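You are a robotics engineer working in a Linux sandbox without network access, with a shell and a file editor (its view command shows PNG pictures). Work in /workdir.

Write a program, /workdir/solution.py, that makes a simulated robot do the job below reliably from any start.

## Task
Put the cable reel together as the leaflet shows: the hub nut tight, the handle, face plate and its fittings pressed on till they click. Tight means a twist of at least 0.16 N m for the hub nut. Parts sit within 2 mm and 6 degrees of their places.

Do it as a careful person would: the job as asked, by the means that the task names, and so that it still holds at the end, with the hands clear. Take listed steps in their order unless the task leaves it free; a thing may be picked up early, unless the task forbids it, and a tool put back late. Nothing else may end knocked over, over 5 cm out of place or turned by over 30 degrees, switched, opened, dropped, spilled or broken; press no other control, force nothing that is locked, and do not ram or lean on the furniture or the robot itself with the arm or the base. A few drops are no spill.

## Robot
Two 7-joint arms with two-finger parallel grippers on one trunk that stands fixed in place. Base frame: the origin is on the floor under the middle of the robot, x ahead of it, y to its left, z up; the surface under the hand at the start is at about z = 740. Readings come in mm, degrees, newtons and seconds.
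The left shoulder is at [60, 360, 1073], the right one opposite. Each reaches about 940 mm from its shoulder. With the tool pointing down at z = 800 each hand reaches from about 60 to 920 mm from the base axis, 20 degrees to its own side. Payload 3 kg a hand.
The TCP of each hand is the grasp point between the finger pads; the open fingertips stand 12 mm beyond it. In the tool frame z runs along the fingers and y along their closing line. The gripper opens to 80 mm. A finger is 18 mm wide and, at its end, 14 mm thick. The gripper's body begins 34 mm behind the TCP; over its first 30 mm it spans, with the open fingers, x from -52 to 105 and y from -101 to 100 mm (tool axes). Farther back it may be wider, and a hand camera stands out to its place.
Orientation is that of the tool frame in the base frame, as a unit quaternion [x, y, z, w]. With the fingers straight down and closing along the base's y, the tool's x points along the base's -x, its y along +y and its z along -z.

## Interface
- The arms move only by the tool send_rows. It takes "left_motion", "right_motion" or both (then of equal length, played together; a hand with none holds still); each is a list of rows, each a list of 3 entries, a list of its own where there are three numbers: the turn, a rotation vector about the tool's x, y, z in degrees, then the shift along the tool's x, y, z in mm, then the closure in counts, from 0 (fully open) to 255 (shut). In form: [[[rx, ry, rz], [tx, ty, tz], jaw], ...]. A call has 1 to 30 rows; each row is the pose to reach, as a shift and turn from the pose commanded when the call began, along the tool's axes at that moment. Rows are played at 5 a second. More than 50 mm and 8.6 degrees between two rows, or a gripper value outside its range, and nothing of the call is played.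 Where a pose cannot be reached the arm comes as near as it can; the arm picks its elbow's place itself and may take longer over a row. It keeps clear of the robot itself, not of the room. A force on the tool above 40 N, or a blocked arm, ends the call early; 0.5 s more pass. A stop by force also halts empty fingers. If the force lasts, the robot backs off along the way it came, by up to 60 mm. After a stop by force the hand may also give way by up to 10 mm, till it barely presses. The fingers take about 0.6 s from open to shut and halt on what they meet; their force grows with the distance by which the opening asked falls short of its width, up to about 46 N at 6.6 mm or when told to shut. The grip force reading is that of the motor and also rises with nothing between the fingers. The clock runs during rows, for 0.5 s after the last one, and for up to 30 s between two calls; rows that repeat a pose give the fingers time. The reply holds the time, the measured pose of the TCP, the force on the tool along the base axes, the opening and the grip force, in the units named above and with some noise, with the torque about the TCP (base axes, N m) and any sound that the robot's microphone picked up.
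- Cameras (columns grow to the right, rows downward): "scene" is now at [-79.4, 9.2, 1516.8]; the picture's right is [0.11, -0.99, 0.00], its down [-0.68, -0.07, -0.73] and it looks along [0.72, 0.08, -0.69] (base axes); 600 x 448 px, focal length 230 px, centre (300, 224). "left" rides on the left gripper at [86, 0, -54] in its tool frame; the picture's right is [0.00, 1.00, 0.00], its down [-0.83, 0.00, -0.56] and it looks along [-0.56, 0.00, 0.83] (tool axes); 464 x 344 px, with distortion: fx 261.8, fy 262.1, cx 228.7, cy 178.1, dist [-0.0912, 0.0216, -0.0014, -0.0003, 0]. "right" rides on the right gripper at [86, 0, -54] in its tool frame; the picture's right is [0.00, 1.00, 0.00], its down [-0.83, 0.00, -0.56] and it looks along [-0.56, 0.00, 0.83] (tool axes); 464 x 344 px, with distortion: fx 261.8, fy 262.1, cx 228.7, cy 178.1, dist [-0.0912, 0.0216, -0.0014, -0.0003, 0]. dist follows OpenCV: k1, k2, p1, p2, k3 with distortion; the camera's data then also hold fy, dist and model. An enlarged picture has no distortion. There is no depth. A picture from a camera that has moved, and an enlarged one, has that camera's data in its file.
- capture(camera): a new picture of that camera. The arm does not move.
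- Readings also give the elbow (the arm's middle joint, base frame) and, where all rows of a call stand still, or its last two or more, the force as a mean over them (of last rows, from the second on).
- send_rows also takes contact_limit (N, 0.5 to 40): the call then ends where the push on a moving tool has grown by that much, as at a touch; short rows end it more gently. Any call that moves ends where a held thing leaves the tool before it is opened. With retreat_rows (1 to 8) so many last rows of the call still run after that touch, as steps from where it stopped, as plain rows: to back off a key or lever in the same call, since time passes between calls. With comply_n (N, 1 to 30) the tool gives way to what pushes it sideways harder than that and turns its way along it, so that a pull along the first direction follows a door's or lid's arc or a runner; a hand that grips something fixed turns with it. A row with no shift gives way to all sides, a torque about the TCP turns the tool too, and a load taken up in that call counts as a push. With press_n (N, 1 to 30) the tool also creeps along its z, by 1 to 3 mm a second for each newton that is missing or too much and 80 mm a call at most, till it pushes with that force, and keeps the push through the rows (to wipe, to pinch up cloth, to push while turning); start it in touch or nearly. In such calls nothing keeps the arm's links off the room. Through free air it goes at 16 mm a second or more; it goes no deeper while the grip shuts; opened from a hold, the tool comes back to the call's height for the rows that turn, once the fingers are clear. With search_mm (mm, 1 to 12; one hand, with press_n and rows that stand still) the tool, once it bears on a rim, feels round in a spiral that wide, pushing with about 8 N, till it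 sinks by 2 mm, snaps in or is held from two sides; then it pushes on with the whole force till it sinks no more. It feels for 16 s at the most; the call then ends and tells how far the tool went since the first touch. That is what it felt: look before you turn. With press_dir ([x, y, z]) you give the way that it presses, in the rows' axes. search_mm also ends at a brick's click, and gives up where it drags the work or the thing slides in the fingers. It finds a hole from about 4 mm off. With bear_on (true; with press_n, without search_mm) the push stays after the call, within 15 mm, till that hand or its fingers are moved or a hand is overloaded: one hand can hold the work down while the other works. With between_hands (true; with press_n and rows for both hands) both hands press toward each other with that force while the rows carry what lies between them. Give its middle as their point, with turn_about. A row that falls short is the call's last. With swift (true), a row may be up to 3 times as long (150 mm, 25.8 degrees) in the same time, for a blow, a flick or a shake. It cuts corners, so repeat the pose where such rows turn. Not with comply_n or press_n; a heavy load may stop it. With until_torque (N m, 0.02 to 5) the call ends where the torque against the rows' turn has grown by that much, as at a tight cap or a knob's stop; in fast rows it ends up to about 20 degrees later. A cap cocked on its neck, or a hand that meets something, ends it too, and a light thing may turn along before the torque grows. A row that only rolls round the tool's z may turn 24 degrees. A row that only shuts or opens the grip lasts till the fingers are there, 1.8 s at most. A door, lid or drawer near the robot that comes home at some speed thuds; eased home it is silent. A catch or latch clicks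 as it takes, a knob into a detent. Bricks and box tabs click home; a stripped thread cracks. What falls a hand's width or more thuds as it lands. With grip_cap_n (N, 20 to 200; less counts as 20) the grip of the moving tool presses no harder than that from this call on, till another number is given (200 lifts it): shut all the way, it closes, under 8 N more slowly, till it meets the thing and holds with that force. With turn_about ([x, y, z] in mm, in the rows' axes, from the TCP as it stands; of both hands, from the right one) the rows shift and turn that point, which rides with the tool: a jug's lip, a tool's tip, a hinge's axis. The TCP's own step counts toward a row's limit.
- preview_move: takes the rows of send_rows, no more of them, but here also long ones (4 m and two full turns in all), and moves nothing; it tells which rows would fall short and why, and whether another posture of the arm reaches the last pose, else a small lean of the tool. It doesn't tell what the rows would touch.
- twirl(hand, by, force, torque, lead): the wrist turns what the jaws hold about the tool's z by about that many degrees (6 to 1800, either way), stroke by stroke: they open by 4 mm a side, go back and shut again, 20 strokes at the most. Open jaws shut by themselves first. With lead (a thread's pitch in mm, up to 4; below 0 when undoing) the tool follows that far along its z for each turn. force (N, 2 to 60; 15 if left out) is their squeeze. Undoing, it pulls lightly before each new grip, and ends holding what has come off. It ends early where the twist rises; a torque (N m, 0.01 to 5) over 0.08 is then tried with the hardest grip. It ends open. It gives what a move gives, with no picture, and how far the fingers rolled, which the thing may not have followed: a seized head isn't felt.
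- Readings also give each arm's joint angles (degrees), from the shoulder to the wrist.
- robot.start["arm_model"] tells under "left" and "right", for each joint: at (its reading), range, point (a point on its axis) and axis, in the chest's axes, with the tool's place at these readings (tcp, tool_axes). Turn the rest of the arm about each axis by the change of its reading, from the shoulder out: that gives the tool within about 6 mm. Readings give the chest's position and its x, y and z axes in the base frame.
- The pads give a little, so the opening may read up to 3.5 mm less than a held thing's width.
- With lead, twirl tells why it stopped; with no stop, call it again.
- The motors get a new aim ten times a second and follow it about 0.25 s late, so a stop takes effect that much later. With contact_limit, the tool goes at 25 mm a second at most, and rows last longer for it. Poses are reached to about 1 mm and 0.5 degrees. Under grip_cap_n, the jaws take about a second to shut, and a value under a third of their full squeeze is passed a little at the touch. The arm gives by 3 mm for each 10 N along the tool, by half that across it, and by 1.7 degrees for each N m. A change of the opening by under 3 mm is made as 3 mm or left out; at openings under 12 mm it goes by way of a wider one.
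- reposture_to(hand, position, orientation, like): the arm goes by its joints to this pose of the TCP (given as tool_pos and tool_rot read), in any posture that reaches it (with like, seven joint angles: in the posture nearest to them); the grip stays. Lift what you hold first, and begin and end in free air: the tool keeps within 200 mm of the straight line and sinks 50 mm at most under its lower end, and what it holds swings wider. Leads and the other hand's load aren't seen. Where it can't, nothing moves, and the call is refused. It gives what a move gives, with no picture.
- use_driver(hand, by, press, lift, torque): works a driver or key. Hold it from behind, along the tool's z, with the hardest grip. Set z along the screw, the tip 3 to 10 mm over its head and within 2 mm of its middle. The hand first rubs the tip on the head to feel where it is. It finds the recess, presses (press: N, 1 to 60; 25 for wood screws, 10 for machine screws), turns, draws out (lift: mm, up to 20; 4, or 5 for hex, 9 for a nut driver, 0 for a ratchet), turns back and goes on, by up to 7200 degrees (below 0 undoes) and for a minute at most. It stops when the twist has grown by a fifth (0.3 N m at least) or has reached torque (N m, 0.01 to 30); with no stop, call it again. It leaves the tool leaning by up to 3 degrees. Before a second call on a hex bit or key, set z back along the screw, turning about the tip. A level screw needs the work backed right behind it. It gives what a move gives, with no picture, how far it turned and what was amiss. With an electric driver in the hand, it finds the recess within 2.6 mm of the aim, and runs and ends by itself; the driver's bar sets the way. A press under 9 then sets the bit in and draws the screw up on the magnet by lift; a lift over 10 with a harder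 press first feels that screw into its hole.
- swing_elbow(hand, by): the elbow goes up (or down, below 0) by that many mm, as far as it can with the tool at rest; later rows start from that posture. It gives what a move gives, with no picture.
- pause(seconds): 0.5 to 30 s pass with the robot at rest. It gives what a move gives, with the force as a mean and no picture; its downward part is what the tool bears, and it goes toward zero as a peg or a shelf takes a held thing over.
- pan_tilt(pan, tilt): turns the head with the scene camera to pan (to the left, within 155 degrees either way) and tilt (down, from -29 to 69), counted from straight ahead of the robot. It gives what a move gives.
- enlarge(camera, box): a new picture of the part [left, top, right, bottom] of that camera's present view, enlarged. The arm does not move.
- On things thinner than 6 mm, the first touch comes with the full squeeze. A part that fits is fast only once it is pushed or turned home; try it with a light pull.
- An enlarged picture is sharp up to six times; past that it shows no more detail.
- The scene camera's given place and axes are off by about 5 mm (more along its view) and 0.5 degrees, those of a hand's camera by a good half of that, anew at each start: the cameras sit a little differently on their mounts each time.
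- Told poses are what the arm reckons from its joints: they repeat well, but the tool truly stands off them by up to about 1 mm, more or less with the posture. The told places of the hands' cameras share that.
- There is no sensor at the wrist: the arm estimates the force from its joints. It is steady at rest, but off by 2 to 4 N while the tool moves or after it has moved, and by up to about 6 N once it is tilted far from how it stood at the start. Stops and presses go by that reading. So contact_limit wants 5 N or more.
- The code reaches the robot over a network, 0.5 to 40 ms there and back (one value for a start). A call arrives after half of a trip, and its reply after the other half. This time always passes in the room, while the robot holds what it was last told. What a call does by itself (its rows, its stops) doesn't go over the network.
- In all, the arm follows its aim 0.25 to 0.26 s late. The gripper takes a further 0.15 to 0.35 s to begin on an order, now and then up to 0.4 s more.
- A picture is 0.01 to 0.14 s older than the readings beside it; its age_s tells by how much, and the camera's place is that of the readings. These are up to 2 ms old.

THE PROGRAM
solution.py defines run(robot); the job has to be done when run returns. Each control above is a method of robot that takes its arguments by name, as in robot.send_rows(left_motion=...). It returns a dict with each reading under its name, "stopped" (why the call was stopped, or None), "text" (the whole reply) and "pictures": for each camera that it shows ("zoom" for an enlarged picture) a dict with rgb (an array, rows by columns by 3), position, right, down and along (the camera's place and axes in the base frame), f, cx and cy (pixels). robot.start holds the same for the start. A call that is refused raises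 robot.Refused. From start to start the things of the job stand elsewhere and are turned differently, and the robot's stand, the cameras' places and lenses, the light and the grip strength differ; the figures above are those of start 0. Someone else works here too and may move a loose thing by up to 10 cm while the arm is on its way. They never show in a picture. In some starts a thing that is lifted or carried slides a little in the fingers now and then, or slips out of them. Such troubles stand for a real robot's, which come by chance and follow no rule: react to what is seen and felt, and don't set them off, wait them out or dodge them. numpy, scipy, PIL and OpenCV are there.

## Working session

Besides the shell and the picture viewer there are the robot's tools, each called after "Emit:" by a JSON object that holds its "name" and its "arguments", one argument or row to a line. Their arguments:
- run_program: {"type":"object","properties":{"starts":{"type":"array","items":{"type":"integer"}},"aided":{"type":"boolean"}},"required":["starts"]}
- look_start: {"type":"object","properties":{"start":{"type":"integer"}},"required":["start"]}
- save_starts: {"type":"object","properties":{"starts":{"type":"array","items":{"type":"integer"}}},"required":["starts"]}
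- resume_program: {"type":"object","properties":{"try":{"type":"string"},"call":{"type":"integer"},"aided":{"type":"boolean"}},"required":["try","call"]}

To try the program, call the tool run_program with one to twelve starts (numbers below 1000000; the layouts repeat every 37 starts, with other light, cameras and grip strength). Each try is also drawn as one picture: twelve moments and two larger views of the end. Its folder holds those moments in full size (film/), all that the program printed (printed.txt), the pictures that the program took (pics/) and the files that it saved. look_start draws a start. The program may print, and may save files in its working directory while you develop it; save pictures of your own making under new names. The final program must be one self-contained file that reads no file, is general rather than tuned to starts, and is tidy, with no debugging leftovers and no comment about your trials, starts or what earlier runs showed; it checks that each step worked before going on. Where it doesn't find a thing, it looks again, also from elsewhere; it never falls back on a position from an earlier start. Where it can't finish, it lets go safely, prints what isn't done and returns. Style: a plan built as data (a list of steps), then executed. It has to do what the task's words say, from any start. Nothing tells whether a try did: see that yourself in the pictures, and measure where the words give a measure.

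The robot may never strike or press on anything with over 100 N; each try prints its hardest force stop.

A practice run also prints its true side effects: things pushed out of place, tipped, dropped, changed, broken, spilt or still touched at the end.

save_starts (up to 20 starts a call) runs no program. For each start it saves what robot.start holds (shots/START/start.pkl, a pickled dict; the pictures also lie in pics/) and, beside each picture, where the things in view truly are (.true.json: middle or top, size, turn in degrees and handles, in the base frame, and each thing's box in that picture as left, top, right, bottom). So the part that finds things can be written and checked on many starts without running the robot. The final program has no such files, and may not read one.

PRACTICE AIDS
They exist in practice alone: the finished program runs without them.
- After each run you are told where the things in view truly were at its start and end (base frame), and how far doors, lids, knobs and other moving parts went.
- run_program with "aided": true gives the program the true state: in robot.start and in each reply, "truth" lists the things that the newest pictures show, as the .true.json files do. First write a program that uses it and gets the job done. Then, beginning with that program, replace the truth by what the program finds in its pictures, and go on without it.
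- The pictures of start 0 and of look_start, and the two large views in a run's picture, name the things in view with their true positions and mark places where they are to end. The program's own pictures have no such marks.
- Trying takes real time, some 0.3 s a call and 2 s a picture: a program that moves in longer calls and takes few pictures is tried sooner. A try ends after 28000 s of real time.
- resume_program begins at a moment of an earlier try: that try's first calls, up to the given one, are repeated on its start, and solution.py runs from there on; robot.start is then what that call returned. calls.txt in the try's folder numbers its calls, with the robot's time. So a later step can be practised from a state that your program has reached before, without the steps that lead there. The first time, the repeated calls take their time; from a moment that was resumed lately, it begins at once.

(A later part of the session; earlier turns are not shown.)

```bash
cd /workdir; cat src/a_geo.py src/b_shapes.py src/c_parts.py
```

```text
import functools
import itertools
from dataclasses import dataclass, field

import cv2
import numpy as np
from scipy.spatial.transform import Rotation


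# ---------------------------------------------------------------- poses (4 x 4 matrices, mm and degrees)

UP = np.array([0.0, 0.0, 1.0])


def shift(x=0.0, y=0.0, z=0.0):
    pose = np.eye(4)
    pose[:3, 3] = x, y, z
    return pose


def spin(vector):
    pose = np.eye(4)
    pose[:3, :3] = cv2.Rodrigues(np.radians(np.asarray(vector, float)))[0]
    return pose


def rot_x(angle):
    return spin((angle, 0, 0))


def rot_y(angle):
    return spin((0, angle, 0))


def rot_z(angle):
    return spin((0, 0, angle))


def inverse(pose):
    back = np.eye(4)
    back[:3, :3] = pose[:3, :3].T
    back[:3, 3] = -pose[:3, :3].T @ pose[:3, 3]
    return back


def place(pose, points):
    return np.asarray(points, float) @ pose[:3, :3].T + pose[:3, 3]


def spread(poses, points):
    """The points placed by each of an array of poses."""
    return points @ poses[:, :3, :3].transpose(0, 2, 1) + poses[:, None, :3, 3]


def moved_to(pose, position):
    moved = pose.copy()
    moved[:3, 3] = position
    return moved


def trued(pose):
    """The pose without the rounding errors of many products."""
    return moved_to(spin(turn_between(np.eye(4), pose)), pose[:3, 3])


def turn_between(a, b):
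    """Rotation vector, in the outer frame, that turns pose a into pose b."""
    return Rotation.from_matrix(b[:3, :3] @ a[:3, :3].T).as_rotvec(degrees=True)


def nudged(pose, step, pivot):
    """The pose shifted by step[:3] and turned by step[3:] about a pivot, all in the outer frame."""
    return shift(*(pivot + step[:3])) @ spin(step[3:]) @ shift(*-pivot) @ pose


def lattice(*axes):
    """All combinations of the given coordinates, as rows."""
    return np.stack(np.meshgrid(*axes, indexing="ij"), -1).reshape(-1, len(axes)).astype(float)


def norm(vector):
    return float(np.linalg.norm(vector))


def unit(vectors):
    vectors = np.asarray(vectors, float)
    return vectors / (np.linalg.norm(vectors, axis=-1, keepdims=True) + 1e-12)


def wrap(angle, period=360.0):
    return (angle + period / 2) % period - period / 2


def heading(vector):
    return float(np.degrees(np.arctan2(vector[1], vector[0])))


def compass(angle):
    return np.array([np.cos(np.radians(angle)), np.sin(np.radians(angle)), 0.0])


def angle_between(a, b):
    return float(np.degrees(np.arctan2(norm(np.cross(a, b)), np.dot(a, b))))


def swung(a, b):
    """The least turn that takes direction a to direction b."""
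    axis = np.cross(a, b)
    return spin(unit(axis if norm(axis) > 1e-7 else np.cross(a, (0.6, 0.7, 0.3))) * angle_between(a, b))


def tilt_of(pose):
    return angle_between(pose[:3, 2], UP)


def levelled(pose):
    return moved_to(swung(pose[:3, 2], UP) @ pose, pose[:3, 3])


# ---------------------------------------------------------------- solids

def half_planes(corners):
    """Outward normals and offsets of the sides of a convex, counter-clockwise polygon."""
    sides = unit(np.roll(corners, -1, 0) - corners)
    normals = np.c_[sides[:, 1], -sides[:, 0]]
    return normals, (normals * corners).sum(1)


def along(a, b, step):
    """Evenly spread points between a and b, each with the line's direction."""
    count = int(norm(b - a) / step + 0.937)
    share = (np.arange(count)[:, None] + 0.5) / max(count, 1)
    return np.c_[a + share * (b - a), np.tile(unit(b - a), (count, 1))]


class Prism:
    """A convex outline in x and y, drawn out from z0 to z1."""

    def __init__(self, corners, z0, z1, cut=False):
        self.corners, self.z0, self.z1, self.cut = np.array(corners, float), z0, z1, cut
        self.normals, self.offsets = half_planes(self.corners)

    def depth(self, points):
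        sideways = (self.offsets[:, None] - self.normals @ points[:, :2].T).min(0)
        return np.minimum(sideways, np.minimum(points[:, 2] - self.z0, self.z1 - points[:, 2]))

    def edges(self, step):
        low, high = (np.c_[self.corners, np.full(len(self.corners), z)] for z in (self.z0, self.z1))
        ends = [*zip(low, np.roll(low, 1, 0)), *zip(high, np.roll(high, 1, 0)), *zip(low, high)]
        return np.vstack([along(a, b, step) for a, b in ends])

    def contours(self, eye, step):
        return np.zeros((0, 6))


class Lathe:
    """A convex profile in radius and height, turned about an upright axis."""

    def __init__(self, profile, centre=(0, 0), cut=False):
        self.profile, self.centre, self.cut = np.array(profile, float), np.array(centre, float), cut
        normals, offsets = half_planes(self.profile)
        off_axis = (self.profile[:, 0] + np.roll(self.profile[:, 0], -1)) > 0
        self.normals, self.offsets = normals[off_axis], offsets[off_axis]
        self.sides = list(zip(self.profile[off_axis], np.roll(self.profile, -1, 0)[off_axis]))

    def depth(self, points):
        radius = np.hypot(points[:, 0] - self.centre[0], points[:, 1] - self.centre[1])
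        return (self.offsets[:, None] - self.normals @ np.stack([radius, points[:, 2]])).min(0)

    def edges(self, step):
        rings = []
        for radius, z in self.profile[self.profile[:, 0] > 0]:
            turn = np.linspace(0, 2 * np.pi, max(16, int(2 * np.pi * radius / step)), endpoint=False)
            cos, sin, zero = np.cos(turn), np.sin(turn), np.zeros_like(turn)
            rings.append(np.c_[self.centre[0] + radius * cos, self.centre[1] + radius * sin, zero + z, -sin, cos, zero])
        return np.vstack(rings)

    def contours(self, eye, step):
        """The lines at which the curved sides turn away from the eye."""
        lines, towards = [np.zeros((0, 6))], eye[:2] - self.centre
        for (a, b), (radial, axial), offset in zip(self.sides, self.normals, self.offsets):
            cosine = (offset - axial * eye[2]) / (radial * norm(towards) + 1e-9)
            if abs(radial) > 0.1 and abs(cosine) < 0.98 and not self.cut:
                for sign in (-1, 1):
                    out = compass(heading(towards) + sign * np.degrees(np.arccos(cosine)))
                    lines.append(along(*(np.r_[self.centre, z] + r * out for r, z in (a, b)), step))
        return np.vstack(lines)


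class Posed:
    """A piece set at another pose."""

    def __init__(self, piece, pose):
        self.piece, self.pose, self.back, self.cut = piece, pose, inverse(pose), piece.cut

    def depth(self, points):
        return self.piece.depth(place(self.back, points))

    def moved(self, lines):
        return np.c_[place(self.pose, lines[:, :3]), lines[:, 3:] @ self.pose[:3, :3].T]

    def edges(self, step):
        return self.moved(self.piece.edges(step))

    def contours(self, eye, step):
        return self.moved(self.piece.contours(place(self.back, eye), step))


def block(x0, x1, y0, y1, z0, z1, cut=False):
    (x0, x1), (y0, y1) = sorted((x0, x1)), sorted((y0, y1))
    return Prism([(x0, y0), (x1, y0), (x1, y1), (x0, y1)], z0, z1, cut)


def square(x, y, side, z0, z1, cut=False):
    return block(x - side / 2, x + side / 2, y - side / 2, y + side / 2, z0, z1, cut)


def tube(inner, outer, z0, z1, centre=(0, 0), cut=False):
    return Lathe([(inner, z0), (outer, z0), (outer, z1), (inner, z1)], centre, cut)


def stud(radius, z0, z1, bevel, centre=(0, 0)):
    return Lathe([(0, z0), (radius, z0), (radius, z1 - bevel), (radius - bevel, z1), (0, z1)], centre)


class Solid:
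    """Pieces added or cut away in turn, with points along the creases that a camera can see."""

    def __init__(self, pieces, step):
        self.pieces, self.step = pieces, step
        edges = np.vstack([piece.edges(step) for piece in pieces])
        across = unit(np.cross(edges[:, 3:], (0.31, 0.53, 0.79)))
        other = np.cross(edges[:, 3:], across)
        filled = np.mean([self.depth(edges[:, :3] + 0.2 * (np.cos(a) * across + np.sin(a) * other)) > 0
                          for a in np.linspace(0.01, 6.29, 32, endpoint=False)], 0)
        self.creases = edges[(abs(filled - 0.5) > 0.05) & (abs(filled - 0.5) < 0.45)]
        self.low, self.high = self.creases[:, :3].min(0), self.creases[:, :3].max(0)
        self.middle = (self.low + self.high) / 2
        self.radius = np.linalg.norm(self.creases[:, :3] - self.middle, axis=1).max()

    def depth(self, points):
        """About how far inside the points lie; below zero outside."""
        depth = np.full(len(points), -1e3)
        for piece in self.pieces:
            depth = np.minimum(depth, -piece.depth(points)) if piece.cut else np.maximum(depth, piece.depth(points))
        return depth

    def skin(self):
        """Points all over the surface, in no order."""
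        step = 1.25 * self.step
        points = lattice(*(np.arange(a - 0.3 * step, b + step, step) for a, b in zip(self.low, self.high)))
        points = points[abs(self.depth(points)) < 0.55 * step]
        outward = unit(np.stack([self.depth(points - d) - self.depth(points + d) for d in 0.05 * np.eye(3)], 1))
        points = points + self.depth(points)[:, None] * outward
        real = (self.depth(points - 0.2 * outward) > 0.1) & (self.depth(points + 0.2 * outward) < -0.1)
        return np.random.default_rng(0).permutation(np.vstack([points[real], self.creases[:, :3]]))

    def core(self):
        """A few points well inside, which show the solid's colour from any side."""
        points = np.random.default_rng(0).uniform(self.low, self.high, (3000, 3))
        depth = self.depth(points)
        return points[depth > min(0.45 * depth.max(), 2.5)][:20]

    def outline(self, eye):
        contours = np.vstack([piece.contours(eye, self.step) for piece in self.pieces])
        return np.vstack([self.creases, contours[abs(self.depth(contours[:, :3])) < 0.05]])

    def hides(self, points, eye, margin=-0.03):
        """Which points have some of this solid between them and the eye."""
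        rays = unit(eye - points) + 1e-9
        a, b = (self.low - 1 - points) / rays, (self.high + 1 - points) / rays
        enter, leave = np.maximum(np.minimum(a, b).max(1), 0.5), np.maximum(a, b).min(1)
        leave = np.minimum(leave, np.linalg.norm(eye - points, axis=1))
        hidden, live = np.zeros(len(points), bool), np.flatnonzero(enter < leave)
        for _ in range(60):
            if not len(live):
                break
            gap = -self.depth(points[live] + enter[live, None] * rays[live]) - margin
            hidden[live[gap < 0]] = True
            enter[live] += np.maximum(gap, 0.5)
            live = live[(gap >= 0) & (enter[live] < leave[live])]
        return hidden


# ---------------------------------------------------------------- the shapes of the parts and of the hand

SIDES = (-1, 1)
PEG_PINS = [73.5 * compass(angle)[:2] for angle in (90, 210, 330)]
CAP_PIN, LENS_PIN = (-50.3, 22.1), (50.3, 22.1)
LOBE = [(0, 0)] + [radius * compass(angle)[:2] for radius, angle in ((14.3, -18), (15.8, -9), (15.8, 9), (14.3, 18))]


def ring(inner, outer, height, inner_bevel, outer_bevel):
    a, b = inner_bevel, outer_bevel
    return Lathe([(inner + a, 0), (outer - b, 0), (outer, b), (outer, height - b),
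                  (outer - b, height), (inner + a, height), (inner, height - a), (inner, a)])


def blind_hole(depth):
    return [tube(0, 3.4, 0.6, depth, cut=True), Lathe([(0, 0), (4, 0), (3.4, 0.6), (0, 0.6)], cut=True)]


SHELL = Solid([tube(89, 94, 8, 52), block(80, 96, -14, 14, 8, 52, cut=True), tube(0, 94, 0, 8),
               stud(7, 8, 31, 0.8), stud(4, 31, 45.2, 1)]
              + [block(86, 94, s * 14, s * 20, 8, 51.5) for s in SIDES]
              + [block(s * 36.2, s * 53.7, -112.8, -73, 0, 15.8) for s in SIDES]
              + [square(s * 45, -105, 6, 15.8, 30.8) for s in SIDES], 2.0)
HANDLE = Solid([block(-52.4, 52.4, -25, -9.3, 0, 16.2)]
               + [block(s * 37, s * 53, -9.3, 24.4, 0, 17) for s in SIDES]
               + [square(s * 45, 17.4, 6.9, 0, 17, cut=True) for s in SIDES], 1.5)
GUIDE = Solid([block(-8.5, 8.5, -19, 19, 0, 42.6), Posed(tube(0, 4.25, -8.5, 8.5, cut=True), shift(z=21.3) @ rot_y(90))]
              + [block(-4.45, 4.45, s * 13.55, s * 19, 0, 42.6, cut=True) for s in SIDES], 1.5)
WASHER = Solid([ring(7.4, 18, 8, 1, 0.5)], 1.5)
DRUM = Solid([tube(7.4, 77.7, 0, 4.4), tube(54, 58, 4.4, 36.6), tube(7.4, 13.8, 4.4, 8.6)], 2.0)
NUT = Solid([Posed(Prism(LOBE, 3, 14.25), rot_z(angle)) for angle in range(0, 360, 36)]
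            + [tube(0, 13.8, 3, 14.25), tube(0, 10, 0, 3), tube(0, 4.2, 0, 13.45, cut=True),
               Lathe([(0, 13.45), (4.2, 13.45), (5, 14.25), (0, 14.25)], cut=True)], 1.2)
PLATE = Solid([tube(0, 94, 6.6, 16.6), tube(84, 88, 0, 6.6), square(0, 0, 58.5, 16.6, 24.6),
               square(0, 0, 51.6, 6.6, 24.6, cut=True), block(-22.3, 22.3, -62.4, -42, 16.6, 16.9)]
              + [stud(3, 16.6, 25.7, 0.5, pin) for pin in PEG_PINS]
              + [stud(2.9, 16.6, 23.6, 0.5, pin) for pin in (CAP_PIN, LENS_PIN)], 2.0)
SOCKET = Solid([square(0, 0, 58.9, 17, 24.3), square(0, 0, 50, 0, 17), block(-2.55, 2.55, 6.5, 15.7, 17, 24.3, cut=True)]
               + [block(s * 7.35, s * 15, -13.8, -8.6, 17, 24.3, cut=True) for s in SIDES], 1.5)
CAP = Solid([stud(8, 0, 11, 1.2), *blind_hole(8)], 0.8)
PEG = Solid([stud(7, 0, 24, 1.2), *blind_hole(12)], 0.8)

BOARD_HALF, MAT_INSET = np.array([180.0, 400.0]), 5.5       # x away from the robot, y to its left
BOARD = Solid([block(*(s * (half - inset) for half in BOARD_HALF for s in SIDES), low, high)
               for inset, low, high in ((0, -9.5, -0.3), (MAT_INSET, -0.3, 0))], 4.0)

PAD_CENTRE, PAD_HALF, FINGERTIP = 3.3, 8.75, 12.0       # in the tool's frame
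PAD_OUTLINE = [(-8.75, -5.4), (8.75, -5.4), (8.75, 9.6), (5.45, FINGERTIP), (-5.45, FINGERTIP), (-8.75, 9.6)]
CAMERA_MOUNT = shift(86.3, 0, -54.3) @ rot_y(-34.2) @ rot_z(90)


def finger_faces(gap):
    return [rot_z(angle) @ shift(0, gap / 2, 0) for angle in (0, 180)]


def finger_pads(gap):
    """The two grooved pads, to calibrate a hand's camera on."""
    groove = [(-2.23, 0), (2.23, 0), (0, 1.57)]
    return Solid([piece for face in finger_faces(gap) for piece in (
        Posed(Prism(PAD_OUTLINE, -9.5, 0), face @ rot_x(90)),
        Posed(Prism(groove, -5.4, FINGERTIP, cut=True), face),
        Posed(Prism(groove, -PAD_HALF, PAD_HALF, cut=True), face @ shift(z=3.4) @ rot_y(90)))], 0.7)


@functools.cache
def fingers(gap):
    """Both fingers with their flared shanks, as they stand in the camera's way."""
    shank = [(8, -5.4), (19, -36), (27, -36), (27, -26), (16.5, -5.4)]
    return Solid([piece for face in finger_faces(gap) for piece in (
        Posed(Prism(PAD_OUTLINE, -14.4, 0), face @ rot_x(90)),
        Posed(Prism(shank, -9.5, 9.5), face @ rot_z(90) @ rot_x(90)))], 2.0)


def slab(x0, x1, y0, y1, z0, z1, step):
    return lattice(*(np.linspace(a, b, int(abs(b - a) / step + 1.99)) for a, b in ((x0, x1), (y0, y1), (z0, z1))))


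# Points that stand for the hand in checks of room: one finger, with y counted from its face, and all behind it.
FINGER_POINTS = np.vstack([slab(-8.75, 8.75, 0, 14.4, 12, 12, 5), slab(-9, 9, 0, 15.5, -5, 4, 9),
                           slab(-9.5, 9.5, 16, 21, -15, -15, 7), slab(-9.5, 9.5, 21, 27, -25, -25, 7)])
BODY_POINTS = np.vstack([slab(-22, 22, -100, 100, -34, -34, 12), slab(-32, 32, -100, 100, -95, -60, 35),
                         slab(-52, -36, -28, 28, -70, -46, 14), slab(79, 103, -13, 13, -75, -58, 13),
                         slab(40, 88, -13, 13, -48, -48, 13), slab(-50, 50, -50, 50, -260, -120, 50)])


def finger_points(gap):
    return np.vstack([(FINGER_POINTS + (0, gap / 2, 0)) * (1, side, 1) for side in SIDES])
```

```bash
cd /workdir; cat src/d_vision.py src/e_arm.py
```

```text
# ---------------------------------------------------------------- fitting solids to pictures

def contrast(change):
    """The size of a change of colour, in which light counts for more than hue."""
    red, green, blue = np.moveaxis(change, -1, 0)
    return np.sqrt((red + green + blue) ** 2 / 18 + (red ** 2 + green ** 2 + blue ** 2) / 6)


class View:
    """An undistorted picture, its camera's pose and the known things that stand in its way."""

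    def __init__(self, picture, pose, blockers=(), tint=1.0):
        self.rgb, self.pose, self.blockers, self.tint = picture["rgb"], pose, list(blockers), tint
        self.f, self.centre = picture["f"], np.array([picture["cx"], picture["cy"]]) - 0.5
        self.size = np.array(self.rgb.shape[1::-1])
        self.smooth = cv2.GaussianBlur(self.rgb.astype(np.float32), (0, 0), 0.9)
        grey = self.smooth.mean(2)
        self.grain = float(np.percentile(abs(grey[:, 2:] - grey[:, :-2])[::3, ::3], 40)) + 0.05

    @property
    def eye(self):
        return self.pose[:3, 3]

    def shrunk(self, scale):
        rgb = cv2.resize(self.rgb.astype(np.float32), None, fx=scale, fy=scale, interpolation=cv2.INTER_AREA)
        cx, cy = scale * (self.centre + 0.5)
        view = View({"rgb": rgb, "f": scale * self.f, "cx": cx, "cy": cy}, self.pose, self.blockers, self.tint)
        view.grain = self.grain
        return view

    def project(self, points):
        local = (np.asarray(points, float) - self.eye) @ self.pose[:3, :3]
        depth = np.maximum(local[..., 2], 1.0)
        return self.centre + self.f * local[..., :2] / depth[..., None], depth

    def ray(self, pixels):
        flat = (np.asarray(pixels, float) - self.centre) / self.f
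        return np.concatenate([flat, np.ones(flat.shape[:-1] + (1,))], -1) @ self.pose[:3, :3].T

    def on_level(self, pixels, z):
        rays = self.ray(pixels)
        return self.eye + rays * ((z - self.eye[2]) / np.minimum(rays[..., 2:], -1e-3))

    def sample(self, pixels, image=None):
        pixels = pixels.astype(np.float32)
        return cv2.remap(self.smooth if image is None else image, pixels[..., 0], pixels[..., 1],
                         cv2.INTER_LINEAR, borderMode=cv2.BORDER_REPLICATE)

    def sees(self, points):
        pixels, _ = self.project(points)
        seen = ((pixels > 4) & (pixels < self.size - 5)).all(1)
        for solid, pose in self.blockers:
            back = inverse(pose)
            seen[seen] = ~solid.hides(place(back, points[seen]), place(back, self.eye), margin=0.4)
        return seen

    def outline(self, solid, pose):
        """The solid's visible edge points in its own frame, their pixels and the normals there."""
        eye = place(inverse(pose), self.eye)
        edges = solid.outline(eye)
        edges = edges[self.sees(place(pose, edges[:, :3]))]
        edges = edges[~solid.hides(edges[:, :3], eye)]
        pixels, depth = self.project(place(pose, edges[:, :3]))
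        tangents = self.project(place(pose, edges[:, :3] + 0.1 * edges[:, 3:]))[0] - pixels
        long = np.linalg.norm(tangents, axis=1) > 0.02 * self.f / depth
        return edges[long, :3], pixels[long], unit(tangents[long]) @ np.array([[0.0, 1], [-1, 0]])

    def edges_near(self, pixels, normals, reach):
        """Offsets along the normals, and strengths from 0 to 1, of the picture's edges within reach."""
        steps = np.arange(-reach - 4, reach + 5)
        tangents = normals @ np.array([[0.0, -1], [1, 0]])
        grid = pixels[:, None] + steps[:, None] * normals[:, None]
        colour = np.mean([self.sample(grid + k * tangents[:, None]) for k in (-3, -1.5, 0, 1.5, 3)], 0)
        slope = contrast(colour[:, 2:] - colour[:, :-2])
        before, here, after = slope[:, 2:-4], slope[:, 3:-3], slope[:, 4:-2]
        strength = self.sharpness(slope[:, :-6], before, here, after, slope[:, 6:], colour[:, 4:-4].mean(2))
        offsets = steps[4:-4] + 0.5 * (before - after) / np.minimum(before - 2 * here + after, -1e-6)
        return np.clip(offsets, -reach - 1, reach + 1), strength

    def sharpness(self, far_before, before, here, after, far_after, light):
        """From 0 to 1, how clearly the contrast peaks here, given its values one and three pixels to each side."""
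        clear = np.maximum(here - 0.8 * np.minimum(far_before, far_after), 0) / (2.5 * self.grain + 0.008 * light)
        return np.where((here >= before) & (here > after), np.maximum(clear ** 2 - 0.5, 0) / (clear ** 2 + 2.5), 0)

    def painted(self, paint):
        """The pixels whose colour lies in the given ranges."""
        hsv = cv2.cvtColor((self.smooth / self.tint / 255).astype(np.float32), cv2.COLOR_RGB2HSV)
        hsv[..., 0] = (hsv[..., 0] + 20) % 360 - 20
        return cv2.inRange(hsv, *np.array(paint, float).T) > 0


@dataclass
class Fit:
    pose: np.ndarray
    score: float = 0.0      # share of the expected edge points that lie on an edge of the picture
    points: int = 0


def fit(solid, pose, views, slack, reach, anchor=None, axes=np.eye(4)):
    """Move the solid until its edges lie on the pictures' edges.

    slack: how far it may lie from the anchor (shifts along the axes, turns about them); reach: first search width.
    """
    anchor = pose if anchor is None else anchor
    spring = np.kron(np.eye(2), axes[:3, :3]) / np.asarray(slack, float)
    stiffness = spring @ spring.T
    scales = [view.f / view.project(place(pose, solid.middle))[1] for view in views]
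    result = Fit(pose)
    for share in (1.0, 0.45, 0.2, 0.0):
        found = []
        for view, scale in zip(views, scales):
            points, pixels, normals = view.outline(solid, pose)
            if len(points):
                width = max(share * reach * scale, 2.0)
                offsets, strength = view.edges_near(pixels, normals, int(width) + 1)
                found.append((view, points, normals, (pixels * normals).sum(1)[:, None] + offsets, strength, width))
        if not found:
            return result
        for narrowing in (0.6, 0.5, 0.4, 0.33, 0.27):
            pivot, hits = place(pose, solid.middle), []
            away = np.r_[pivot - place(anchor, solid.middle), turn_between(anchor, pose)]
            matrix, pull = stiffness, -stiffness @ away
            for view, points, normals, lines, strength, width in found:
                world = place(pose, points)
                pixels, depth = view.project(world)
                gaps, spread = lines - (pixels * normals).sum(1)[:, None], max(narrowing * width, 0.9)
                liking = strength * np.exp(-0.5 * (gaps / spread) ** 2)
                total = liking.sum(1)
                gap, weight = (liking * gaps).sum(1) / (total + 1e-9), total / (total + 0.15) * 0.3 / spread ** 2
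                outward = ((pixels - view.centre) * normals).sum(1, keepdims=True)
                by_shift = np.c_[view.f * normals, -outward] / depth[:, None] @ view.pose[:3, :3].T
                rows = np.c_[by_shift, np.radians(np.cross(world - pivot, by_shift))]
                matrix, pull = matrix + rows.T * weight @ rows, pull + rows.T @ (weight * gap)
                tolerance = np.maximum(1.2, 0.22 * view.f / depth)[:, None]
                hits.append((strength * np.exp(-0.5 * (gaps / tolerance) ** 2)).max(1))
            pose = nudged(pose, 1.3 * np.linalg.solve(matrix, pull), pivot)
        hits = np.concatenate(hits)
        result = Fit(pose, float(hits.mean()), len(hits))
    return result


# ---------------------------------------------------------------- the arms

class Setback(Exception):
    """A step went wrong, and may be tried anew."""


POINTING_DOWN = rot_y(180)
UPPER_ARM, FOREARM, FOREARM_BEND, WRIST_OFFSET, WRIST_TO_TOOL = 326.6, 392.8, 12.1, 88.0, 207.0
ROLL_RANGE = (-192.0, 102.0)    # of the last joint, clear of its ends


def tool_pose(position, yaw=0.0, lean=0.0):
    """Fingers down; at yaw 0 the camera is on the robot's side, and a lean above 0 raises it."""
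    return shift(*position) @ rot_z(yaw) @ POINTING_DOWN @ rot_y(lean)


def split_turn(pose):
    """A tool's orientation as its swing away from pointing down and its yaw."""
    swing = swung(-UP, pose[:3, 2])
    return turn_between(np.eye(4), swing), heading(-(swing.T @ pose)[:3, 0])


class Hand:
    """One arm with its gripper and camera."""

    def __init__(self, link, side):
        self.link, self.side, self.sign = link, side, 1 if side == "left" else -1
        model = link.robot.start["arm_model"][side]
        self.shoulder = np.array(link.robot.start["chest position"], float) + model["point"][0]
        self.mount, self.tint, self.aim, self.jaw = CAMERA_MOUNT, 1.0, self.pose, 0

    def reading(self, name):
        return np.array(self.link.readings[f"{self.side}_{name}"], float)

    @property
    def pose(self):
        pose = shift(*self.reading("tool_pos"))
        pose[:3, :3] = Rotation.from_quat(self.reading("tool_rot")).as_matrix()
        return pose

    @property
    def gap(self):
        return float(self.reading("finger_gap"))

    @property
    def force(self):
        return self.reading("force")

    def posture(self, poses):
        """Stretch (mm), forearm twist, wrist bend and roll with the elbow up, for an array of tool poses."""
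        fingers, flange = poses[:, :3, 2], poses[:, :3, 3] - WRIST_TO_TOOL * poses[:, :3, 2] - self.shoulder
        offset = unit(flange * (1, 1, 0))
        for _ in range(6):
            wrist = flange - WRIST_OFFSET * offset
            stretch, ahead = np.linalg.norm(wrist, axis=1), unit(wrist * (1, 1, 0))
            corner = (stretch ** 2 + FOREARM ** 2 - UPPER_ARM ** 2) / (2 * stretch * FOREARM)
            pitch = np.arcsin(wrist[:, 2] / stretch) - np.arccos(np.clip(corner, -1, 1)) - np.radians(FOREARM_BEND)
            forearm = ahead * np.cos(pitch)[:, None] + UP * np.sin(pitch)[:, None]
            hinge = unit(np.cross(forearm, fingers))
            offset = np.cross(fingers, hinge)
        twist = np.degrees(np.arccos(np.clip((hinge * np.cross(UP, ahead)).sum(1), -1, 1)))
        bend = np.degrees(np.arccos(np.clip((forearm * fingers).sum(1), -1, 1)))
        roll = np.degrees(np.arctan2((offset * poses[:, :3, 1]).sum(1), -(offset * poses[:, :3, 0]).sum(1)))
        return stretch, twist, bend, wrap(-self.sign * roll + 45) - 45

    def strain(self, poses):
        """How awkward each tool pose is for this arm: 0 at ease, infinite out of reach."""
        stretch, twist, bend, roll = self.posture(poses)
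        spare_roll = np.minimum(roll - ROLL_RANGE[0], ROLL_RANGE[1] - roll)
        cost = ((np.maximum(stretch - 660, 0) / 25) ** 2 + (np.maximum(30 - bend, 0) / 10) ** 2
                + (np.maximum(twist - 70, 0) / 25) ** 2 + (np.maximum(25 - spare_roll, 0) / 20) ** 2
                + 0.3 * (roll / 180) ** 2)
        fine = (stretch > 235) & (stretch < 708) & (bend > 7) & (bend < 150) & (twist < 115) & (spare_roll > 0)
        return np.where(fine, cost, np.inf)

    def line(self, start, end, speed):
        """Poses a row apart from start to end, turning the way that the wrist allows."""
        (swing_a, yaw_a), (swing_b, yaw_b) = split_turn(start), split_turn(end)
        roll_a, roll_b = self.sign * self.posture(np.array([start, end]))[3]
        sweep = wrap(heading(end[:3, 3] - self.shoulder) - heading(start[:3, 3] - self.shoulder))
        turn = roll_b - roll_a + sweep + wrap(yaw_b - yaw_a - (roll_b - roll_a + sweep))
        count = int(max(norm(end[:3, 3] - start[:3, 3]) / (speed / 5), (abs(turn) + norm(swing_b - swing_a)) / 7.5)) + 1
        shares = np.arange(1, count + 1) / count
        if count > 1:
            shares = np.r_[0.35 / count, shares[:-1], 1 - 0.35 / count, 1]
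        return [shift(*(start[:3, 3] + s * (end[:3, 3] - start[:3, 3]))) @ spin(swing_a + s * (swing_b - swing_a))
                @ rot_z(yaw_a + s * turn) @ POINTING_DOWN for s in shares]

    def play(self, poses, **options):
        """Send the tool through the poses; returns why it stopped early, if it did."""
        for first in range(0, len(poses), 20):
            back = inverse(self.aim)
            steps = [back @ pose for pose in poses[first:first + 20]]
            rows = [[turn_between(np.eye(4), step).tolist(), step[:3, 3].tolist(), self.jaw] for step in steps]
            reply = self.link.call("send_rows", **{f"{self.side}_motion": rows}, **options)
            self.aim = trued(poses[first + len(steps) - 1])
            if reply["stopped"] or "press_n" in options:
                self.aim = self.pose
            if reply["stopped"]:
                return reply["stopped"]
        return None

    def trust_reading(self, share):
        """Rows count from the commanded pose, which is never told: keep its estimate near the measured one."""
        error = np.r_[self.pose[:3, 3] - self.aim[:3, 3], turn_between(self.aim, self.pose)]
        far = norm(error[:3]) > 1.5 or norm(error[3:]) > 0.8
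        self.aim = nudged(self.aim, error * (1.0 if far else share), self.aim[:3, 3])

    def move(self, *poses, speed=220.0, **options):
        """Go through free air, in straight lines."""
        path = [pose for a, b in zip((self.aim, *poses), poses) for pose in self.line(a, b, speed)]
        stopped = self.play(path + path[-1:], **options)
        self.trust_reading(0.4)
        return stopped

    def settle(self, pose, point=(0, 0, 0), tolerance=0.2, tries=6):
        """Bring a point of the tool to within the tolerance, sideways, of where the pose has it."""
        for _ in range(tries):
            error = place(pose, point) - place(self.pose, point)
            if norm(error[:2]) < tolerance and abs(error[2]) < 0.6 and norm(turn_between(self.pose, pose)) < 0.35:
                return
            self.trust_reading(0.6)
            self.move(pose, speed=40)

    def set_jaw(self, gap):
        """The opening to ask for with the next rows."""
        self.jaw = int(np.clip(round(255 * (1 - gap / 80)), 0, 255))

    def open_to(self, gap):
        self.set_jaw(gap)
        return self.play([self.aim] * 3)

    def creep(self, pose, limit):
        """Go slowly to a pose, or until the tool touches something."""
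        return self.play(self.line(self.aim, pose, 25), contact_limit=limit)

    def push(self, force, rows=6, **options):
        """Press straight down."""
        return self.play([self.aim] * rows, press_n=force, press_dir=(-self.aim[2, :3]).tolist(), **options)

    def rest(self):
        self.link.call("pause", seconds=0.5)


class Link:
    """The line to the robot, with the newest readings and the sounds heard."""

    def __init__(self, robot):
        self.robot, self.readings, self.sounds = robot, robot.start, []

    def call(self, name, **arguments):
        reply = getattr(self.robot, name)(**arguments)
        if "t" in reply:
            self.readings = reply
        self.sounds += [line for line in reply["text"].splitlines() if line.startswith("heard")]
        return reply

    def enlarge(self, camera, directions):
        """An enlarged picture that holds the given directions (in the camera's frame)."""
        lens = self.robot.start["pictures"][camera]
        size = np.array(lens["rgb"].shape[1::-1], float)
        flat = np.clip(directions[:, :2] / np.maximum(directions[:, 2:], 1.0), -1.4, 1.4)
        squared = (flat ** 2).sum(1, keepdims=True)
        k1, k2 = lens.get("dist", (0, 0))[:2]
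        pixels = np.clip((lens["cx"], lens["cy"]) + lens["f"] * flat * (1 + k1 * squared + k2 * squared ** 2), 0, size)
        extent = size * np.clip((np.ptp(pixels, axis=0) / size).max(), 1 / 6, 1)
        corner = np.clip((pixels.min(0) + pixels.max(0) - extent) / 2, 0, size - extent)
        box = np.minimum(np.r_[corner, corner + extent], np.tile(size, 2))
        return self.zoom(camera, box)

    def zoom(self, camera, box):
        return self.call("enlarge", camera=camera, box=[float(side) for side in box])["pictures"]["zoom"]

    def has_snapped(self):
        return any("snap" in sound or "click" in sound for sound in self.sounds)
```

```bash
cd /workdir; cat src/f_kinds.py src/g_world.py
```

```text
# ---------------------------------------------------------------- what is known of each kind of part

# Ranges of hue (degrees), saturation and brightness.
ORANGE, RED = ((8, 28), (0.7, 1), (0.12, 2)), ((-15, 9), (0.5, 1), (0.12, 2))
YELLOW, BLUE = ((42, 68), (0.5, 1), (0.15, 2)), ((205, 245), (0.25, 1), (0.1, 2))
PALE, GREY, DARK = (((-20, 340), (0, saturation), brightness)
                    for saturation, brightness in ((0.27, (0.2, 2)), (0.22, (0.08, 1)), (0.28, (0, 0.45))))
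UPRIGHT, ON_SIDE, ON_EDGE, UPSIDE_DOWN = np.eye(4), rot_y(90), rot_x(90), rot_y(180)
ALL_ROUND = [rot_z(angle) for angle in range(0, 360, 15)]
X_AXIS, Y_AXIS, Z_AXIS = np.eye(3)


@dataclass
class Pinch:
    """A place at which a part can be taken between the fingers."""
    point: tuple
    axis: np.ndarray
    width: float
    floor: float = 0.0      # height of the part's own surface under the fingertips
    price: float = 0.0      # of a hold that is less sure than others


def opening_for(width):
    return np.maximum(width + 8, 14)


@dataclass(eq=False)
class Kind:
    name: str
    solid: Solid
    paint: tuple
    pinches: list
    count: int = 1
    stances: tuple = ((UPRIGHT, 0),)        # how it can rest, each with the turn after which it looks much the same
    symmetries: list = field(default_factory=lambda: [np.eye(4)])
    lookalikes: list = field(default_factory=list)      # changes of pose that hardly show from afar

    @property
    def is_round(self):
        return len(self.symmetries) >= len(ALL_ROUND)

    def at_rest(self, turn, position):
        """The pose with that orientation whose middle lies over the position, and lowest point level with it."""
        offsets = (self.solid.creases[:, :3] - self.solid.middle) @ turn[:3, :3].T
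        return shift(*position) @ shift(z=-offsets[:, 2].min()) @ moved_to(turn, 0) @ shift(*-self.solid.middle)

    def stance_of(self, pose):
        """The nearest way of resting, as the direction in the part that is up, and the angle to it."""
        ups = [(symmetry @ stance.T)[:3, 2] for stance, _ in self.stances for symmetry in self.symmetries]
        up = max(ups, key=lambda direction: direction @ pose[2, :3])
        return up, angle_between(up, pose[2, :3])

    def tidied(self, pose):
        """The same placing, told so that the part is most nearly upright, and a round one's y level."""
        if self.is_round:
            pose = pose @ rot_z(heading(-pose[2, :2]))
        return max((pose @ symmetry for symmetry in self.symmetries), key=lambda other: round(other[2, 2], 6))

    def grasps(self):
        """Tool poses in the part's frame, with the width held and a price for a poor hold."""
        found = []
        for (stance, _), pinch in itertools.product(self.stances, self.pinches):
            rest = self.at_rest(stance, (0, 0, 0))
            point, axis = place(rest, pinch.point), rest[:3, :3] @ pinch.axis
            for side, lean, lift in itertools.product(SIDES, range(-50, 60, 10), (0, 1.5, 3)):
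                dip = PAD_HALF * (np.cos(np.radians(lean)) + abs(np.sin(np.radians(lean))))
                height = max(point[2], pinch.floor + 1.2 + dip) + lift
                if abs(axis[2]) < 0.1:
                    tool = tool_pose((*point[:2], height), heading(axis) + 90 * side, lean) @ shift(z=-PAD_CENTRE)
                    grasp = inverse(rest) @ tool
                    points = np.vstack([finger_points(opening_for(pinch.width)), BODY_POINTS])
                    if self.solid.depth(place(grasp, points)).max() < -0.7:
                        found.append((grasp, pinch.width, pinch.price + 0.4 * lift))
        return [np.array(column) for column in zip(*found)]

    def fitting_prices(self):
        """For each grasp, the price of fitting the part with it: fingers along the part's upright are best."""
        grasps, _, holds = self.grasps
        return holds + (np.degrees(np.arccos(abs(grasps[:, 2, 2]).clip(0, 1))) / 22) ** 2


def turned_over(solid):
    return shift(*solid.middle) @ UPSIDE_DOWN @ shift(*-solid.middle)


def wall_pinches(radius, width, height, angles):
    return [Pinch(radius * compass(angle) + height * UP, compass(angle), width) for angle in angles]


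def plug_kind(name, solid, paint, count, heights):
    """A round part with a hole in its lower end."""
    pinches = [Pinch((0, 0, z), Y_AXIS, 2 * solid.high[0], price=abs(z - heights[0]) / 8) for z in heights]
    pinches.append(Pinch(solid.middle, Z_AXIS, solid.high[2], price=1))
    return Kind(name, solid, paint, pinches, count, ((UPRIGHT, 0), (ON_SIDE, 180), (UPSIDE_DOWN, None)),
                ALL_ROUND, [turned_over(solid)])


EVERY_TURN = [rot_z(angle) for angle in range(3, 360, 3)]
REEL_SHELL = Kind("reel shell", SHELL, DARK, wall_pinches(91.5, 5, 44, range(30, 345, 15)), lookalikes=EVERY_TURN)
FACE_PLATE = Kind("face plate", PLATE, ORANGE, [Pinch((0, 0, 21), axis, 58.5, 16.9) for axis in (X_AXIS, Y_AXIS)],
                  lookalikes=EVERY_TURN)
WINDING_DRUM = Kind("winding drum", DRUM, ORANGE, wall_pinches(56, 4, 28.5, [0]), symmetries=ALL_ROUND)
CARRYING_HANDLE = Kind("carrying handle", HANDLE, DARK,
                       [Pinch((0, -17.15, 9), Y_AXIS, 15.7)] + [Pinch((s * 45, 1, 9), X_AXIS, 16, price=3) for s in SIDES],
                       stances=((UPRIGHT, 360),))
SOCKET_MODULE = Kind("socket module", SOCKET, PALE, [Pinch((0, 0, 21), axis, 58.9, 15) for axis in (X_AXIS, Y_AXIS)],
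                     stances=((UPRIGHT, 360),))
NYLON_WASHER = Kind("nylon washer", WASHER, PALE, [Pinch((0, 0, 4), Y_AXIS, 36)], 2,
                    symmetries=ALL_ROUND + [turn @ turned_over(WASHER) for turn in ALL_ROUND])
HUB_NUT = Kind("hub nut", NUT, BLUE, [Pinch((0, 0, 11), Y_AXIS, 31.2), Pinch((0, 0, 8), Z_AXIS, 14.25)],
               stances=((UPRIGHT, 0), (ON_SIDE, 180), (UPSIDE_DOWN, None)), symmetries=ALL_ROUND,
               lookalikes=[over @ rot_z(angle) for over in (UPRIGHT, turned_over(NUT)) for angle in (0, 12, 24)][1:])
LEAD_GUIDE = Kind("lead guide", GUIDE, GREY, [Pinch((0, 0, 34.7), X_AXIS, 17), Pinch((0, 0, 25), Y_AXIS, 38, price=1)],
                  stances=((UPRIGHT, 180), (ON_SIDE, 180), (ON_EDGE, 180)),
                  symmetries=[turn @ over for turn in (UPRIGHT, rot_z(180)) for over in (UPRIGHT, turned_over(GUIDE))])
RESET_CAP = plug_kind("reset cap", CAP, RED, 1, [5.5])
PILOT_LENS = plug_kind("pilot lens", CAP, YELLOW, 1, [5.5])
WINDING_PEG = plug_kind("winding peg", PEG, DARK, 3, [16, 12, 8, 20])
KINDS = [REEL_SHELL, FACE_PLATE, WINDING_DRUM, CARRYING_HANDLE, SOCKET_MODULE, HUB_NUT, NYLON_WASHER,
         RESET_CAP, PILOT_LENS, LEAD_GUIDE, WINDING_PEG]


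# ---------------------------------------------------------------- the bench and what lies on it

TABLE, BOARD_TOP = 740.0, 749.5


@dataclass(eq=False)
class Part:
    kind: Kind
    placing: np.ndarray     # in the frame of its host or holder, else of the base
    host: "Part" = None
    holder: Hand = None
    is_sure: bool = False   # whether the way it lies is known well enough to take it

    @property
    def frame(self):
        carrier = self.host or self.holder
        return np.eye(4) if carrier is None else carrier.pose

    @property
    def pose(self):
        return self.frame @ self.placing

    @property
    def middle(self):
        return place(self.pose, self.kind.solid.middle)

    @property
    def root(self):
        return self if self.host is None else self.host.root

    def seen_at(self, pose):
        """Take this as its pose; what it is joined to goes along."""
        root = self.root
        root.placing = trued(inverse(root.frame) @ pose @ inverse(self.pose) @ root.pose)

    def hand_over(self, host=None, holder=None):
        """Let another part or a hand carry it from now on, or nothing."""
        pose, self.host, self.holder = self.pose, host, holder
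        self.placing = inverse(self.frame) @ pose


class Relief:
    """A map of heights around the board. What lies beyond the board's surroundings counts as taken."""

    CELL, CORNER, SHAPE = 1.5, np.array([-390.0, -690.0]), (540, 920)

    def __init__(self, board, parts):
        self.board, self.back, self.widened = board, inverse(board), {}
        x, y = np.meshgrid(*(c + self.CELL * np.arange(n) for c, n in zip(self.CORNER, self.SHAPE)), indexing="ij", sparse=True)
        behind, beside = x - BOARD_HALF[0], abs(y) - BOARD_HALF[1]
        heights = np.select([behind > 90, behind > 45, (beside > 100) & (y < 0), (abs(x) < BOARD_HALF[0]) & (beside < 0)],
                            [TABLE + 270, TABLE + 120, TABLE + 50, BOARD_TOP], TABLE).astype(np.float32)
        for part in parts:
            points = place(part.pose, part.kind.solid.skin)
            np.maximum.at(heights.reshape(-1), self.cells(points), points[:, 2].astype(np.float32))
        self.heights = cv2.morphologyEx(heights, cv2.MORPH_CLOSE, np.ones((3, 3), np.uint8))

    def cells(self, points):
        local = (points[..., :2] @ self.back[:2, :2].T + (self.back[:2, 3] - self.CORNER)) / self.CELL + 0.5
        index = np.clip(local.astype(int), 0, np.array(self.SHAPE) - 1)
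        return index[..., 0] * self.SHAPE[1] + index[..., 1]

    def height(self, points, margin=0.0):
        """The greatest height within the margin of each point."""
        if margin not in self.widened:
            size = 2 * round(margin / self.CELL) + 1
            self.widened[margin] = cv2.dilate(self.heights, cv2.getStructuringElement(cv2.MORPH_ELLIPSE, (size, size)))
        return self.widened[margin].reshape(-1)[self.cells(points)]

    def distances(self):
        return self.CELL * cv2.distanceTransform((self.heights < BOARD_TOP + 2).astype(np.uint8), cv2.DIST_L2, 5)

    def room(self, points):
        """How far each point lies, sideways, from the nearest thing."""
        return self.distances.reshape(-1)[self.cells(points)]

    def intrusion(self, points, margin):
        """How far each set of points reaches down into things; below zero it is clear."""
        return (self.height(points, margin) - points[..., 2]).max(-1)


class Bench:
    """The board and the parts, as last seen."""

    def __init__(self):
        self.board, self.parts, self.last_seen = None, [], {}

    def loose(self, kind):
        return [part for part in self.parts if part.kind is kind and part.host is None]

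    def the(self, kind):
        return next(part for part in self.parts if part.kind is kind)

    def lose(self, part):
        """Strike off a part that isn't where it was."""
        self.last_seen[part.kind] = part.middle
        self.parts.remove(part)

    def held_by(self, hand):
        return next((part for part in self.parts if part.holder is hand), None)

    def others(self, *parts):
        return [other for other in self.parts if other not in parts]

    def joined_to(self, part):
        return [other for other in self.parts if other.root is part.root]

    def relief(self, *without):
        return Relief(self.board, [other for other in self.others(*without) if other.holder is None])

    def blockers(self, *without):
        return [(other.kind.solid, other.pose) for other in self.others(*without)]

    def overhang(self, points):
        """How far points lie beyond the board's edges, along its x and y."""
        return abs(place(inverse(self.board), points)[..., :2]) - BOARD_HALF

    def settled(self, kind, pose, limit):
        """The pose laid flat on the board or the table, if it is within a limit (degrees) of that."""
        up, angle = kind.stance_of(pose)
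        middle, turn = place(pose, kind.solid.middle), swung(pose[:3, :3] @ up, UP) @ pose
        level = BOARD_TOP if self.overhang(middle).max() < 0 else TABLE
        flat = kind.at_rest(turn, (*middle[:2], level))
        return flat if angle < limit and norm(place(flat, kind.solid.middle) - middle) < 0.5 * limit else pose
```

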